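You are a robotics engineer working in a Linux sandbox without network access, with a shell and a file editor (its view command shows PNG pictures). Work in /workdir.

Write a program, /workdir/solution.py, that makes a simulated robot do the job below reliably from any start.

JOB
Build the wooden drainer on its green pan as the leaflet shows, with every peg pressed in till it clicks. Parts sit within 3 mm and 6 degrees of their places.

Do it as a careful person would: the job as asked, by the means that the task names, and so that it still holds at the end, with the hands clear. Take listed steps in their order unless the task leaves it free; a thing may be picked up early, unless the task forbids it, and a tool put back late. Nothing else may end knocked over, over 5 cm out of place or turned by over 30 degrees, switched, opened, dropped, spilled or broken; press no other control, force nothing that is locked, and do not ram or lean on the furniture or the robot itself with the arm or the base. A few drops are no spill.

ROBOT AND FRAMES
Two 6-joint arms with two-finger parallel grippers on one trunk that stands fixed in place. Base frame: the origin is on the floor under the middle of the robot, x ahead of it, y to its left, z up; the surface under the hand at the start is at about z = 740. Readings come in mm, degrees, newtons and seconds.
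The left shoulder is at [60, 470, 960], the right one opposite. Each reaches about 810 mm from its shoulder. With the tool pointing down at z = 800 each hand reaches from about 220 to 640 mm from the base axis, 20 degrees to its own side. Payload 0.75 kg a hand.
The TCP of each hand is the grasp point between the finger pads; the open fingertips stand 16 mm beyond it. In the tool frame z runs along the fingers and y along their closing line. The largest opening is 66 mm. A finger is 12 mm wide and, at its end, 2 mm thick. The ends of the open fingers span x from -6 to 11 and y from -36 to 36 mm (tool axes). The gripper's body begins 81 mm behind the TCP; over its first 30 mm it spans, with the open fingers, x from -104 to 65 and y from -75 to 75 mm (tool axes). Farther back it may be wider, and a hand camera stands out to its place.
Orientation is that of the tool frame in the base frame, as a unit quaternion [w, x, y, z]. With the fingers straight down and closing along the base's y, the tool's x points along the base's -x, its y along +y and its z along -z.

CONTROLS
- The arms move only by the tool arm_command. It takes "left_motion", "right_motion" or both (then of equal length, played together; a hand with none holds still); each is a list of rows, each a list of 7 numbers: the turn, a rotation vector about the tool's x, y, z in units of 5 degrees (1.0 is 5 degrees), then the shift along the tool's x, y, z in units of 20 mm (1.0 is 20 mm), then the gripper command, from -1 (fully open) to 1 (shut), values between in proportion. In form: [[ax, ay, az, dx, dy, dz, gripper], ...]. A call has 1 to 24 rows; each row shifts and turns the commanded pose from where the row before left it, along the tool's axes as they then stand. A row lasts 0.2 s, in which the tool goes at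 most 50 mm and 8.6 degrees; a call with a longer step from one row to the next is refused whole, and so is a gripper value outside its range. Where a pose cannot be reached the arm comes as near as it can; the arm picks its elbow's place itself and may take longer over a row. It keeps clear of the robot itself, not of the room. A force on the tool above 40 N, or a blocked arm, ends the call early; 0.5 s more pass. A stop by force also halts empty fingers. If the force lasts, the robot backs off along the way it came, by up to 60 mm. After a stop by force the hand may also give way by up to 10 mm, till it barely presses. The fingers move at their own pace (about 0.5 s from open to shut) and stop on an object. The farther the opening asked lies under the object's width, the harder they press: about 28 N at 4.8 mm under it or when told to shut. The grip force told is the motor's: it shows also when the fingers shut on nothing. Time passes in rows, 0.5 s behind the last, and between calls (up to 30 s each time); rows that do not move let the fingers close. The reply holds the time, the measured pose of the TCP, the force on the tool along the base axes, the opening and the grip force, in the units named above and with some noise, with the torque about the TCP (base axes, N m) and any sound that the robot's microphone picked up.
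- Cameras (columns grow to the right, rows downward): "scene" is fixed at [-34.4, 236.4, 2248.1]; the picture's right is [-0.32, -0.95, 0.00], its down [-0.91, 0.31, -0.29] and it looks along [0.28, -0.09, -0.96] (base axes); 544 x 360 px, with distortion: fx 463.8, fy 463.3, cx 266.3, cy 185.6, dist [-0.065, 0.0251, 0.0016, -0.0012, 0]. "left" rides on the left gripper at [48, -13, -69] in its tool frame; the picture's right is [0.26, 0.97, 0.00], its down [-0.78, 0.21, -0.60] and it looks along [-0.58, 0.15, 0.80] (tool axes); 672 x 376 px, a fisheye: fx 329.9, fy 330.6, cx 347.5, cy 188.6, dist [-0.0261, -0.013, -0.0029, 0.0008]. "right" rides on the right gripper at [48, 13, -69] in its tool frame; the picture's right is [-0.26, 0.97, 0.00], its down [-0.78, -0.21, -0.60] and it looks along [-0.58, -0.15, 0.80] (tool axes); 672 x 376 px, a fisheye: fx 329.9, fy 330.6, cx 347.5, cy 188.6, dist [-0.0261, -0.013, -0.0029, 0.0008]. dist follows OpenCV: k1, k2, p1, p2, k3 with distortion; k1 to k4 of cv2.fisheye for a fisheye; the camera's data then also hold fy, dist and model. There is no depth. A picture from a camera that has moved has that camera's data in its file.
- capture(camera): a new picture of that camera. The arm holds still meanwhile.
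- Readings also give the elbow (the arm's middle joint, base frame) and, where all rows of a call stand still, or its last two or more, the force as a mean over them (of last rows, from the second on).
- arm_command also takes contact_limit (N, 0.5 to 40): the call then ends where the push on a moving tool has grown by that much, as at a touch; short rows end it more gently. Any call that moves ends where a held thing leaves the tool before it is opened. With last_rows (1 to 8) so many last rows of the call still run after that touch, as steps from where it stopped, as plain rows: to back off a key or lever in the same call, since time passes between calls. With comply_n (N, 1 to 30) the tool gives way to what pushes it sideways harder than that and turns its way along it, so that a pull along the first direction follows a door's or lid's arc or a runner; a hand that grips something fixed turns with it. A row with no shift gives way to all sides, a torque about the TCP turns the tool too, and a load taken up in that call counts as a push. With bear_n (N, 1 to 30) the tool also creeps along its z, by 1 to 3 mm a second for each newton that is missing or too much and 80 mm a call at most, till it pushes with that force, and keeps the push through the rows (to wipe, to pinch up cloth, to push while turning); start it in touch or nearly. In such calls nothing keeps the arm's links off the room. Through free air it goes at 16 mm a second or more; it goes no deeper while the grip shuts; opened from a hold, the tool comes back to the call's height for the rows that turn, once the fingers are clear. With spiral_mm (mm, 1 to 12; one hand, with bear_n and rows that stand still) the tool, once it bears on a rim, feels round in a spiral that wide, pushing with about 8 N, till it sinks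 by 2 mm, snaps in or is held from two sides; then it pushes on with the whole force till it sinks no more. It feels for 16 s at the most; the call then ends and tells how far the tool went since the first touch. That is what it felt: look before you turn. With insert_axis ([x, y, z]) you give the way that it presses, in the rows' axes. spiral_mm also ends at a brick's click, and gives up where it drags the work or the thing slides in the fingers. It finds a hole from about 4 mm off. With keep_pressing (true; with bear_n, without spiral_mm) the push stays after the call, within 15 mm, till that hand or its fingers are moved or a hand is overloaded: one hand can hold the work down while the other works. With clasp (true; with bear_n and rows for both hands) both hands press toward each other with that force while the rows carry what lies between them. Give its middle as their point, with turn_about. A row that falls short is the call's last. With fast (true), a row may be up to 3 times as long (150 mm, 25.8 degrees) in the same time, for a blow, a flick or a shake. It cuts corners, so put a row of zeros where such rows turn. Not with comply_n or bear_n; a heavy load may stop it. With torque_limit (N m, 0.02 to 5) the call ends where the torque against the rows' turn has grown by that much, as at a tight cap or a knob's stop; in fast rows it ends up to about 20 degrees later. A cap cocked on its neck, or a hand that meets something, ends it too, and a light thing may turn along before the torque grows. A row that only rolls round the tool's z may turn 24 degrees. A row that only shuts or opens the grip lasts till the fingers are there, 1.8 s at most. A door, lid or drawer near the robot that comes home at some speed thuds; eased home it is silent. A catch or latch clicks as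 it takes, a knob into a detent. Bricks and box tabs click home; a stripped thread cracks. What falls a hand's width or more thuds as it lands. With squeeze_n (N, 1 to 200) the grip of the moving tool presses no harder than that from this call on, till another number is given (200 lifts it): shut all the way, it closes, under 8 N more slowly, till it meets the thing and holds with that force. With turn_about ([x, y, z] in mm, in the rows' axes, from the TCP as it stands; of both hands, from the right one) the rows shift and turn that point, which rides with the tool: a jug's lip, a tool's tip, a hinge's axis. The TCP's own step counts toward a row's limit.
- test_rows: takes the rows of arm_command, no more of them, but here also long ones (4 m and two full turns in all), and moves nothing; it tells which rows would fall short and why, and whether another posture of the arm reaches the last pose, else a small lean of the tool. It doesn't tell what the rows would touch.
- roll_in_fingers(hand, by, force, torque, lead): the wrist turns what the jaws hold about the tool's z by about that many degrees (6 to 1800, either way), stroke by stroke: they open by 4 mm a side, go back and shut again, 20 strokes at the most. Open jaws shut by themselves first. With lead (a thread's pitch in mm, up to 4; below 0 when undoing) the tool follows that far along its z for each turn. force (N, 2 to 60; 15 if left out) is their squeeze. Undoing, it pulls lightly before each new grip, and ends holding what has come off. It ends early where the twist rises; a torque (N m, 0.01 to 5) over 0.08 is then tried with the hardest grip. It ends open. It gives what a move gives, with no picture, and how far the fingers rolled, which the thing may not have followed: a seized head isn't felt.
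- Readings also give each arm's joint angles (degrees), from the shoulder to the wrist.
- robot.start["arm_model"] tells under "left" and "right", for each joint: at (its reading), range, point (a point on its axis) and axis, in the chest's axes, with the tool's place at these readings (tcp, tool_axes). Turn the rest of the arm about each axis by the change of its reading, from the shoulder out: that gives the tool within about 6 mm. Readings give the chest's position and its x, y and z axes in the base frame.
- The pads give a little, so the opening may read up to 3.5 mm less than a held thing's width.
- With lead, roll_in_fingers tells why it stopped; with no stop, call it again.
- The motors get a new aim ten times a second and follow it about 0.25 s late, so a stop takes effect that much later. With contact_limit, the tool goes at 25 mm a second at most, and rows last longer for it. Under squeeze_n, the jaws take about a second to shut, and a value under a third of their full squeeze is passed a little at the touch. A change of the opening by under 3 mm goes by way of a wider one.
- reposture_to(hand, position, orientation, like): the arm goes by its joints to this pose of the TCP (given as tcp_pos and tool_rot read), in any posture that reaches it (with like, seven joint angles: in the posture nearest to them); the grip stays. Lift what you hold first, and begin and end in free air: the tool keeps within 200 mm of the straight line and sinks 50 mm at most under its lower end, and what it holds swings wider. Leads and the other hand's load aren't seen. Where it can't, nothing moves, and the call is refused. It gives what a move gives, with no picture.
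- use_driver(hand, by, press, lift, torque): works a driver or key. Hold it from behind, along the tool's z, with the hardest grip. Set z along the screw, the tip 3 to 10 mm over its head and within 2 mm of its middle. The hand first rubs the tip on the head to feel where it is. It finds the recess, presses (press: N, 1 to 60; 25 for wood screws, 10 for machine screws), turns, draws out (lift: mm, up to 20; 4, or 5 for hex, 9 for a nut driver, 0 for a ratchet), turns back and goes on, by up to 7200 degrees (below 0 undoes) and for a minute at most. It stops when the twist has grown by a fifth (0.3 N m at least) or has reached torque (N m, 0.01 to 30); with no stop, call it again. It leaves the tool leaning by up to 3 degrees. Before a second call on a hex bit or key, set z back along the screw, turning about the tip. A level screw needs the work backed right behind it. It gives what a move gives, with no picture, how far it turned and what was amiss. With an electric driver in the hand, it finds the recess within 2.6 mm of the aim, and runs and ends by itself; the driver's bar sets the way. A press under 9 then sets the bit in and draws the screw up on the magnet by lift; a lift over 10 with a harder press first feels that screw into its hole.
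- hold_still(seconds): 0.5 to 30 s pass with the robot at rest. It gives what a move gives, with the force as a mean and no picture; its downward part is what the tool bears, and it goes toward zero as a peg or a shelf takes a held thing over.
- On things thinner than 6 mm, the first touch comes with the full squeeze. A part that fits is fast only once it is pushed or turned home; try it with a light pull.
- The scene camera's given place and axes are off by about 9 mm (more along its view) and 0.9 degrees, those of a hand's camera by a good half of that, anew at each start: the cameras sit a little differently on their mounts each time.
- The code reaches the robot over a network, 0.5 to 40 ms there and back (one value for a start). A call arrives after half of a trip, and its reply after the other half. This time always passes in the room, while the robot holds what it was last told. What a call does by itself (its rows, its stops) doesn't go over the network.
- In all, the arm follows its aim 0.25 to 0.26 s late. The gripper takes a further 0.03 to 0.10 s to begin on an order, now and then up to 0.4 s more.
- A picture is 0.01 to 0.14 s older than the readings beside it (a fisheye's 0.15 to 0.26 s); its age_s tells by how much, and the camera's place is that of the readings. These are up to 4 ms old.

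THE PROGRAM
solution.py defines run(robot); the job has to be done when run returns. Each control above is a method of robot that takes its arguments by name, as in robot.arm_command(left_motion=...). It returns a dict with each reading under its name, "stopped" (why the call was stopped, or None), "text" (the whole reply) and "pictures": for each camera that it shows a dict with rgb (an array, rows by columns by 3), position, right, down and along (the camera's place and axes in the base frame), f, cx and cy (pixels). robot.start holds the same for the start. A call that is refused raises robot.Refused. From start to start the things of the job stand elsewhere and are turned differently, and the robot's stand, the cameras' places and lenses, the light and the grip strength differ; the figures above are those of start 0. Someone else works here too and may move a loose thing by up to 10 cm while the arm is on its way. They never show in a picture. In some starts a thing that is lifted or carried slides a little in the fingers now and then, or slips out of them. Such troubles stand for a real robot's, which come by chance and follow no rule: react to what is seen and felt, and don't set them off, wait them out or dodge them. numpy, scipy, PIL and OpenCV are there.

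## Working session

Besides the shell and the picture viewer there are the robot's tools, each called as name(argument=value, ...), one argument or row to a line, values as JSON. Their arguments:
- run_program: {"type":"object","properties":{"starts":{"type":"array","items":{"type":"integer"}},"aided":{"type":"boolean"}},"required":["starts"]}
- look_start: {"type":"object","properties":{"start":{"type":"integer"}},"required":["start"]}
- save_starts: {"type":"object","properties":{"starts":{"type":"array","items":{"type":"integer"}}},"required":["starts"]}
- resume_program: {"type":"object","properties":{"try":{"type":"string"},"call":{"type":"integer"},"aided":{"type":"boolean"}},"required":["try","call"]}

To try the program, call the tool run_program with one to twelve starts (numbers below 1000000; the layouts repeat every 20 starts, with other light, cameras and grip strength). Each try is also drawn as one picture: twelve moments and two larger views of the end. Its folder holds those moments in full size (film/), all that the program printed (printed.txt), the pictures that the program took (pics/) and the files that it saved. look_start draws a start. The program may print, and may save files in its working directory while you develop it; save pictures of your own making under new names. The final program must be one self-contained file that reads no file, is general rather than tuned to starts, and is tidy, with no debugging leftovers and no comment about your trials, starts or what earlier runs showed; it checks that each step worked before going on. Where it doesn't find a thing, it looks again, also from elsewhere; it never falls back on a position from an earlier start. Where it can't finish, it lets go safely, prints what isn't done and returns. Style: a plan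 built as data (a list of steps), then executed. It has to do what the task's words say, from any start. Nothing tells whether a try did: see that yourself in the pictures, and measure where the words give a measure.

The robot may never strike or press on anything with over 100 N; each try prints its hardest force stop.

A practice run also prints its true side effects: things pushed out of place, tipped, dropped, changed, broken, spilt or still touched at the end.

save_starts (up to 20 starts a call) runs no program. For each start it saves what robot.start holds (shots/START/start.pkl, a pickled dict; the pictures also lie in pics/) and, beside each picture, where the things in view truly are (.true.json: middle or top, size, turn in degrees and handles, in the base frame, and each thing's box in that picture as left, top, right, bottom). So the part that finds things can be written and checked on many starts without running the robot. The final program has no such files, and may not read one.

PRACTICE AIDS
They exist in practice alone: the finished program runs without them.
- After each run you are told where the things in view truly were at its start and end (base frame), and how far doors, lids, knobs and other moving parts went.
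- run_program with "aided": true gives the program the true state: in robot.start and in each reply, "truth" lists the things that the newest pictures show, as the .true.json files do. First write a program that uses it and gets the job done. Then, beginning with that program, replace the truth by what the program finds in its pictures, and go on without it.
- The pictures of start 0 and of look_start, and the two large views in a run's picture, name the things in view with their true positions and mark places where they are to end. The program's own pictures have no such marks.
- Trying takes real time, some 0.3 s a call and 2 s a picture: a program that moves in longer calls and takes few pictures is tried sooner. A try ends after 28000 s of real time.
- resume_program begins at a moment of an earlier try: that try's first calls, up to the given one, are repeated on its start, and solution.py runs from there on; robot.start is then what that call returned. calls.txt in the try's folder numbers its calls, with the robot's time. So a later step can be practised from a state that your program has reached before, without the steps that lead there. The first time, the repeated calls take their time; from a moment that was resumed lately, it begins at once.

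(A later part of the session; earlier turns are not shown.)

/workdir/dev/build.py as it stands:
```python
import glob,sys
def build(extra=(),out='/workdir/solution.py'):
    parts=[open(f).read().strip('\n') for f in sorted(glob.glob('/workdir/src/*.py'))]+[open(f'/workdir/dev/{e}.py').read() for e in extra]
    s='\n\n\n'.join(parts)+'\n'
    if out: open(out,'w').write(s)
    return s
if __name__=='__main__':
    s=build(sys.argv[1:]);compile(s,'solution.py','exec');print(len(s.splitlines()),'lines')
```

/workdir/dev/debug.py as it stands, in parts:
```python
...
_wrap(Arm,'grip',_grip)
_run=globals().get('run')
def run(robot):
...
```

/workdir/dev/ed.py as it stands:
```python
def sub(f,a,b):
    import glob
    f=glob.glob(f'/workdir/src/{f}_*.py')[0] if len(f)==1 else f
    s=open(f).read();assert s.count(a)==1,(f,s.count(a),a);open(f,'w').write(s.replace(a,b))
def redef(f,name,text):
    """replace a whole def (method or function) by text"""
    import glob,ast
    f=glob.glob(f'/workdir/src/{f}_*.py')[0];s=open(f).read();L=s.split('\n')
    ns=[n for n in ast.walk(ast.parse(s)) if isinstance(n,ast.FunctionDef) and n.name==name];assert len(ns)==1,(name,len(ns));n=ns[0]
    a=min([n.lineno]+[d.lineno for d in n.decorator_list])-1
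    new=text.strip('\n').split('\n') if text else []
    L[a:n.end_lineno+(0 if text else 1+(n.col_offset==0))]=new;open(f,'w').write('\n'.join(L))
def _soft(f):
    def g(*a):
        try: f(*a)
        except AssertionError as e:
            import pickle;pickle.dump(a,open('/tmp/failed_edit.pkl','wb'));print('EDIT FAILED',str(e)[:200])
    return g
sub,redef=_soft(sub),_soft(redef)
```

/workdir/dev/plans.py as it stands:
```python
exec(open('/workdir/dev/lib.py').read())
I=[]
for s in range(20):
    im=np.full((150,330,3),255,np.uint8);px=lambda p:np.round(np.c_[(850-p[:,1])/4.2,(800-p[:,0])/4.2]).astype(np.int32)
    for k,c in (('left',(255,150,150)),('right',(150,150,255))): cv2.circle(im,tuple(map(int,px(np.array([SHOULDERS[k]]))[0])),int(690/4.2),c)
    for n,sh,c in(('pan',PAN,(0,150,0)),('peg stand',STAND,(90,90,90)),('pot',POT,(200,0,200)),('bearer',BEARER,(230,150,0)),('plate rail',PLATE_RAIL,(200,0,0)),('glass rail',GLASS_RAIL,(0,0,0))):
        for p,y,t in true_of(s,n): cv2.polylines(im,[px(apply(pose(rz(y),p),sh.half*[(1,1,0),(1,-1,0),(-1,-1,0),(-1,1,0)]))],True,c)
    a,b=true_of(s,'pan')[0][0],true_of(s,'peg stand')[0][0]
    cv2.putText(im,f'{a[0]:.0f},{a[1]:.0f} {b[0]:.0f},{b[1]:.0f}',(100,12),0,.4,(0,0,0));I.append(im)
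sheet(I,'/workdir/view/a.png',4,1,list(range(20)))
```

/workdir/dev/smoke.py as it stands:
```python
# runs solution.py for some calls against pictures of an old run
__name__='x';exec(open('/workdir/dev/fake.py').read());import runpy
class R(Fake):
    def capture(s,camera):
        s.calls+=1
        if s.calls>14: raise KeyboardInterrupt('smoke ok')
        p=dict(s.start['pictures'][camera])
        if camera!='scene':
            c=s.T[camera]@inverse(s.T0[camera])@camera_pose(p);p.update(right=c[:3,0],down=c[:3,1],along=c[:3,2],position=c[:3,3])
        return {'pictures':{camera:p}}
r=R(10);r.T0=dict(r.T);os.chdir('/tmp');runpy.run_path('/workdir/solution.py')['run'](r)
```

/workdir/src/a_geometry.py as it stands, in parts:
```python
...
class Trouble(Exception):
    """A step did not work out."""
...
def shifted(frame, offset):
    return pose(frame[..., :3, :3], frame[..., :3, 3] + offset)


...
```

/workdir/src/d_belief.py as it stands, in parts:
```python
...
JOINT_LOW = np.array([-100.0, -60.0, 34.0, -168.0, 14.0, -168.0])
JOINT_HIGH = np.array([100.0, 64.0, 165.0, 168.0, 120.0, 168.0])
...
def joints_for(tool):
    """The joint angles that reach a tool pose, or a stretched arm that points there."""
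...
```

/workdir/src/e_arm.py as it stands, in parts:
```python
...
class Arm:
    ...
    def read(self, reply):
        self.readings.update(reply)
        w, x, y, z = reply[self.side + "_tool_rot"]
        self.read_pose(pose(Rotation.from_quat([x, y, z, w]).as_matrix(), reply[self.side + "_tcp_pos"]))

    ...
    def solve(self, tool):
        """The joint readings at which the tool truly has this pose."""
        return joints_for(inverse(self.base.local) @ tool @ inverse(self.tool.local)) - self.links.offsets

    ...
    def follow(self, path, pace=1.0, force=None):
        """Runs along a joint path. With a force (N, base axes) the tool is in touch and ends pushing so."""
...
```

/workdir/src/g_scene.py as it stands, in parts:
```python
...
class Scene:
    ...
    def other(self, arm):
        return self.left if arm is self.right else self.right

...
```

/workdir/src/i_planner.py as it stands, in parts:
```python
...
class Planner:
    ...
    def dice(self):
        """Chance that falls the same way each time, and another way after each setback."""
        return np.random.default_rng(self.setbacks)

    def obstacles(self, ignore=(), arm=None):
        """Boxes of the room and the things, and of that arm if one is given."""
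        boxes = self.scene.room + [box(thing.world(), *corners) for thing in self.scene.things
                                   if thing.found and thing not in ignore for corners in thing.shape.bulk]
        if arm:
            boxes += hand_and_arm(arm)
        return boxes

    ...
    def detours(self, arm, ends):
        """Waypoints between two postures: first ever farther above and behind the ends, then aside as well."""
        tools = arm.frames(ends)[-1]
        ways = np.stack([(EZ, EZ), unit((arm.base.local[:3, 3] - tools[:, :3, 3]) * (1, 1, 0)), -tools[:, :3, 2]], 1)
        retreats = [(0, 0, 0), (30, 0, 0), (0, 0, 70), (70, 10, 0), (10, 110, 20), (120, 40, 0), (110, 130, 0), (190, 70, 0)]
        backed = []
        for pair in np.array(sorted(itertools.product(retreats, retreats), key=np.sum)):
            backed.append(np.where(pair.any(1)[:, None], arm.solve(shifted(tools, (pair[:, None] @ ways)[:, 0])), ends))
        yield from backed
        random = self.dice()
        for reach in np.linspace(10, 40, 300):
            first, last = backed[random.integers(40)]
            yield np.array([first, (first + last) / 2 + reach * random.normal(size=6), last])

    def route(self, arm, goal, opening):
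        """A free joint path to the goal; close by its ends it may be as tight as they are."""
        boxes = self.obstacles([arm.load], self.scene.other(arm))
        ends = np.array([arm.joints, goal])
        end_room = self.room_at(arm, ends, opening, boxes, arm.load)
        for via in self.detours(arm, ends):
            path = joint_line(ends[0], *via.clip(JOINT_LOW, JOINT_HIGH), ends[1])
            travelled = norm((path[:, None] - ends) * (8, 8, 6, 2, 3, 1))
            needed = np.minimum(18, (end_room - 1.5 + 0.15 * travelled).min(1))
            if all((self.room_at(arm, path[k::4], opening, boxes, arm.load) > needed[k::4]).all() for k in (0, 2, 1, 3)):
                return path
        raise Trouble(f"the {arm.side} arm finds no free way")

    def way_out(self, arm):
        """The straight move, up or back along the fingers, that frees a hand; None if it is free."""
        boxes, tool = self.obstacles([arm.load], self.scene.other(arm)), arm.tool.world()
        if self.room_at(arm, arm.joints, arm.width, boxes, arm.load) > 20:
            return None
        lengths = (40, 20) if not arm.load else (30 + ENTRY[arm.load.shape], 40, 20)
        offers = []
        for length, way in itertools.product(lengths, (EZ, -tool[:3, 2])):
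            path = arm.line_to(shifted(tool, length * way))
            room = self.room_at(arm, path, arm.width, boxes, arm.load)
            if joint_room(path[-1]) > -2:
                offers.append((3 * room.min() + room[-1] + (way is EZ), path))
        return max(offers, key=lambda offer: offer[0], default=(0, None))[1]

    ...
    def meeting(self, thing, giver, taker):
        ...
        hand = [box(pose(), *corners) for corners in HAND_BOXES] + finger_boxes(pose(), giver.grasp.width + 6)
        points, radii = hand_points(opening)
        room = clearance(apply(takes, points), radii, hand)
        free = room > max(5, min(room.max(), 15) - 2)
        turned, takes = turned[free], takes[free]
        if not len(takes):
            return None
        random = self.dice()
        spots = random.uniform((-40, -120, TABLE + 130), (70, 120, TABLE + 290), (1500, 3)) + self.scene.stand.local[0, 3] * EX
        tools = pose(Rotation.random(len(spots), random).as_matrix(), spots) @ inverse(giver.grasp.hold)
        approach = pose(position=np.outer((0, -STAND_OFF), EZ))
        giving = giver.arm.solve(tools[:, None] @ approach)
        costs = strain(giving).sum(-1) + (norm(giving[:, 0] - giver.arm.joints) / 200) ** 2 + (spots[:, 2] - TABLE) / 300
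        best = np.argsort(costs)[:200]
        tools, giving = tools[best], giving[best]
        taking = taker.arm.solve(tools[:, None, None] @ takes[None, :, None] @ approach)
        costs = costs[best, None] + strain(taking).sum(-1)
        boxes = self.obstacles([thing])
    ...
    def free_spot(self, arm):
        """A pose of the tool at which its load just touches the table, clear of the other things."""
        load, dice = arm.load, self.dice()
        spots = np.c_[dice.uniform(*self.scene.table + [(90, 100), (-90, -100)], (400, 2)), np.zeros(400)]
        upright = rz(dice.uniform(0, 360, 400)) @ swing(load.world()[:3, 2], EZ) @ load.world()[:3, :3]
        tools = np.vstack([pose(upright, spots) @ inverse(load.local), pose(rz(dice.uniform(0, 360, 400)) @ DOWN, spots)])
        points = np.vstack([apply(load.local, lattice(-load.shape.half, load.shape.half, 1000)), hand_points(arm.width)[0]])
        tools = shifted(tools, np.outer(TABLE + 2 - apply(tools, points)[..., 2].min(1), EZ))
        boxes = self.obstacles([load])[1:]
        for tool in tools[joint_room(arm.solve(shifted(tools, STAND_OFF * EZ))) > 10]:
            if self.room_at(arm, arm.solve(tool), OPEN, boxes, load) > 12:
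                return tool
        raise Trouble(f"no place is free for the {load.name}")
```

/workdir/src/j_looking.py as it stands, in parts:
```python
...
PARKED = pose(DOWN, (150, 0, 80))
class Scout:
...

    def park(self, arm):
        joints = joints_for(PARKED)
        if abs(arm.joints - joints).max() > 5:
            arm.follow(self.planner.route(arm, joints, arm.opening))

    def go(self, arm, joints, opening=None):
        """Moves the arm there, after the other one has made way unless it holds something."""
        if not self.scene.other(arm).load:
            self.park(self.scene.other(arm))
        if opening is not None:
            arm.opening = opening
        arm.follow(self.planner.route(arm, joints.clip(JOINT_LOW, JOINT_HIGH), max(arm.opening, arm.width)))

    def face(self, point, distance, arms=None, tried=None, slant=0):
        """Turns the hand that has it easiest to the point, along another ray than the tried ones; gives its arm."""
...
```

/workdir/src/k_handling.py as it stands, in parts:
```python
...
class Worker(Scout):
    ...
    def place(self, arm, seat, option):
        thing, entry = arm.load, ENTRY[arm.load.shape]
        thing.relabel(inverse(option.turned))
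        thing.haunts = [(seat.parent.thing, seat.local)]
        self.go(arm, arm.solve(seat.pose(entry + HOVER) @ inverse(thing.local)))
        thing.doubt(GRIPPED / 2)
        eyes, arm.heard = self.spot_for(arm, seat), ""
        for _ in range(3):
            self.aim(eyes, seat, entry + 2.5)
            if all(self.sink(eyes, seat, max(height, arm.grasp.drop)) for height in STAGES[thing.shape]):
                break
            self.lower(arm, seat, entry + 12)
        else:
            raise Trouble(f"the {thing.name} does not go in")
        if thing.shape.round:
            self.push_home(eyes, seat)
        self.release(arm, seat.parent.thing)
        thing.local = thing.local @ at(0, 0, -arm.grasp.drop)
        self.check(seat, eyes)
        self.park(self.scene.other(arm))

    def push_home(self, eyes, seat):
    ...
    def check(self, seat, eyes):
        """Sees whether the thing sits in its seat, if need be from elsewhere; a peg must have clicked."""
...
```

```bash
cd /workdir && cat > /tmp/e3.py <<'E'
exec(open('/workdir/dev/ed.py').read())
sub('i','''        random = self.dice()
        for reach in np.linspace(10, 40, 300):
            first, last = backed[random.integers(40)]
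            yield np.array([first, (first + last) / 2 + reach * random.normal(size=6), last])
''','''        dice = self.dice()
        for reach in np.linspace(10, 40, 300):
            first, last = via = backed[dice.integers(40)].copy()
            yield np.array([first, (first + last) / 2 + reach * dice.normal(size=6), last])
            end = dice.integers(2)
            via[end] = arm.solve(shifted(tools[end], dice.normal((0, 0, 40), 3 * reach)))
            yield via
''')
s=open('/workdir/src/i_planner.py').read().replace('random = self.dice()','dice = self.dice()').replace('random.uniform','dice.uniform').replace('len(spots), random)','len(spots), dice)');open('/workdir/src/i_planner.py','w').write(s)
sub('k','''        self.check(seat, eyes)
        self.park(self.scene.other(arm))
''','''        self.check(seat, eyes)
''')
redef('j','park','''
    def park(self, arm):
        """Takes the arm out of the way, after the other one if that bars it."""
        joints = joints_for(PARKED)
        if abs(arm.joints - joints).max() > 5:
            if self.planner.route(arm, joints) is None:
                self.travel(self.scene.other(arm), joints)
            self.travel(arm, joints)
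''')
redef('j','go','''
    def go(self, arm, joints, opening=None):
        """Moves the arm there, after the other one has made way unless it holds something."""
        if not self.scene.other(arm).load:
            self.park(self.scene.other(arm))
        if opening is not None:
            arm.opening = opening
        self.travel(arm, joints.clip(JOINT_LOW, JOINT_HIGH))
''')
sub('j','''    def park(self, arm):''','''    def travel(self, arm, joints):
        path = self.planner.route(arm, joints)
        if path is None:
            raise Trouble(f"the {arm.side} arm finds no free way")
        arm.follow(path)

    def park(self, arm):''')
sub('i','''    def route(self, arm, goal, opening):
        """A free joint path to the goal; close by its ends it may be as tight as they are."""
        boxes = self.obstacles([arm.load], self.scene.other(arm))
''','''    def route(self, arm, goal):
        """A free joint path to the goal, or None; close by its ends it may be as tight as they are."""
        boxes, opening = self.obstacles([arm.load], self.scene.other(arm)), max(arm.opening, arm.width)
''')
sub('i','''        raise Trouble(f"the {arm.side} arm finds no free way")''','''        return None''')
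E
python /tmp/e3.py; export OMP_NUM_THREADS=1 OPENBLAS_NUM_THREADS=1; timeout 575 python dev/fake.py 0 1 3 5 8 11 12 13 18 19 | sed 's/rlrl/T/g'; python dev/build.py debug; python dev/smoke.py | tail -4
```

```text
0 cpu30 t874 c646 room0 l0 l0 l0 l0 l0 l35 T0 r35 l20 l30 T0 r35 r25 l25 l40 r35 r25 r20 r8 r16 
1 cpu34 t893 c672 room1 l0 lr0 l0 l16 lr16 T5 r40 r25 T0 r35 r25 r20 r10 r30 r25 r15 r10 r0 r0 r0 
3 cpu29 t978 c731 room0 l0 l8 l0 l8 l0 T0 T10 r30 l30 T0 r35 r30 r20 T0 r35 r25 r20 r10 r0 r8 
5 cpu34 t1258 c907 room-0 l0 l8 l0 l8 l0 T0 T10 T25 l25 l40 T0 T0 T10 l30 T0 T0 r35 r25 r24 r32 
8 cpu32 t1291 c946 room0 l0 l8 l0 l8 l0 T5 T15 T25 l25 l40 T0 T5 T10 l30 T0 T0 T0 r30 r24 r32 
11 cpu36 t1073 c806 room0 l0 l16 l0 l8 l0 T5 T15 r35 T0 T0 T0 r30 r20 T0 r35 r25 r20 r10 r16 r16 
12 cpu30 t906 c659 room1 slide-60 l0 l24 l0 l16 l0 T10 r40 r25 T0 r35 r25 r20 r10 r35 r25 r20 r10 r5 r0 r0 slide60 
13 cpu40 t1168 c857 room-0 l0 l8 l0 l8 l0 T0 T10 T20 l25 l40 T0 T0 r35 l30 T0 T0 r30 r25 r16 r24 
18 cpu32 t1017 c767 room0 l0 l0 l0 l0 l0 l35 T5 T15 l20 l30 T0 T0 r30 l25 l40 T5 r30 r20 r16 r24 
19 cpu37 t992 c730 room2 l0 l0 l0 l0 l0 l35 T5 T15 l20 l30 T0 r35 r25 l25 l40 T5 r30 r20 r8 r16 
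2215 lines
                   ^^^^^^^^^^^^^^^^^^^^^^^^^^^^^^^^^^^
KeyboardInterrupt: smoke ok

calls 17 sim 36s real 5s cpu 6s
```

```bash
cd /workdir && df -h . | tail -1; rm -rf runs/013* ; python - <<'E'
exec(open('/workdir/dev/ed.py').read())
sub('/workdir/dev/debug.py',"_run=globals().get('run')","""import builtins
def print(s):
    if s.startswith(('Not done','The dra','calls')) or '\\n' in s: builtins.print(s[:200] if '\\n' in s else s[:60])
_run=globals().get('run')""")
E
python dev/build.py debug; python dev/smoke.py | tail -2
```

```text
/dev/vda        252G  2.8G   79G   4% /
2218 lines
Traceback (most recent call last):
  File "/workdir/solution.py", line 2214, in run
    try: (globals().get('experiment') or _run)(Spy(robot))
         ~~~~~~~~~~~~~~~~~~~~~~~~~~~~~~~~~~~~~^^^^^^^^^^^^
  File "/workdir/solution.py", line 2126, in run
    while plan and builder.carry_out(plan[0]):
                   ~~~~~~~~~~~~~~~~~^^^^^^^^^
  File "/workdir/solution.py", line 2158, in <lambda>
    setattr(cls,name,lambda *a,**k:fn(old,*a,**k))
                                   ~~^^^^^^^^^^^^
  File "/workdir/solution.py", line 2200, in _co
    if 'within' not in step.title: log('STEP',step.title.replace('fit the ','').replace(' of the','').replace(' rail',''))
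                                   ~~~^^^^^^^^^^^^^^^^^^^^^^^^^^^^^^^^^^^^^^^^^^^^^^^^^^^^^^^^^^^^^^^^^^^^^^^^^^^^^^^^^^^^
  File "/workdir/solution.py", line 2140, in log
    print(f'[{DBG.n}]',*a,file=DBG.f,flush=True)
    ~~~~~^^^^^^^^^^^^^^^^^^^^^^^^^^^^^^^^^^^^^^^
TypeError: print() got an unexpected keyword argument 'file'

During handling of the above exception, another exception occurred:

Traceback (most recent call last):
  File "/workdir/dev/smoke.py", line 11, in <module>
    r=R(10);r.T0=dict(r.T);os.chdir('/tmp');runpy.run_path('/workdir/solution.py')['run'](r)
                                            ~~~~~~~~~~~~~~~~~~~~~~~~~~~~~~~~~~~~~~~~~~~~~^^^
  File "/workdir/solution.py", line 2215, in run
    except BaseException: log(traceback.format_exc());print(traceback.format_exc()[-200:])
                          ~~~^^^^^^^^^^^^^^^^^^^^^^^^
  File "/workdir/solution.py", line 2140, in log
    print(f'[{DBG.n}]',*a,file=DBG.f,flush=True)
    ~~~~~^^^^^^^^^^^^^^^^^^^^^^^^^^^^^^^^^^^^^^^
TypeError: print() got an unexpected keyword argument 'file'
```

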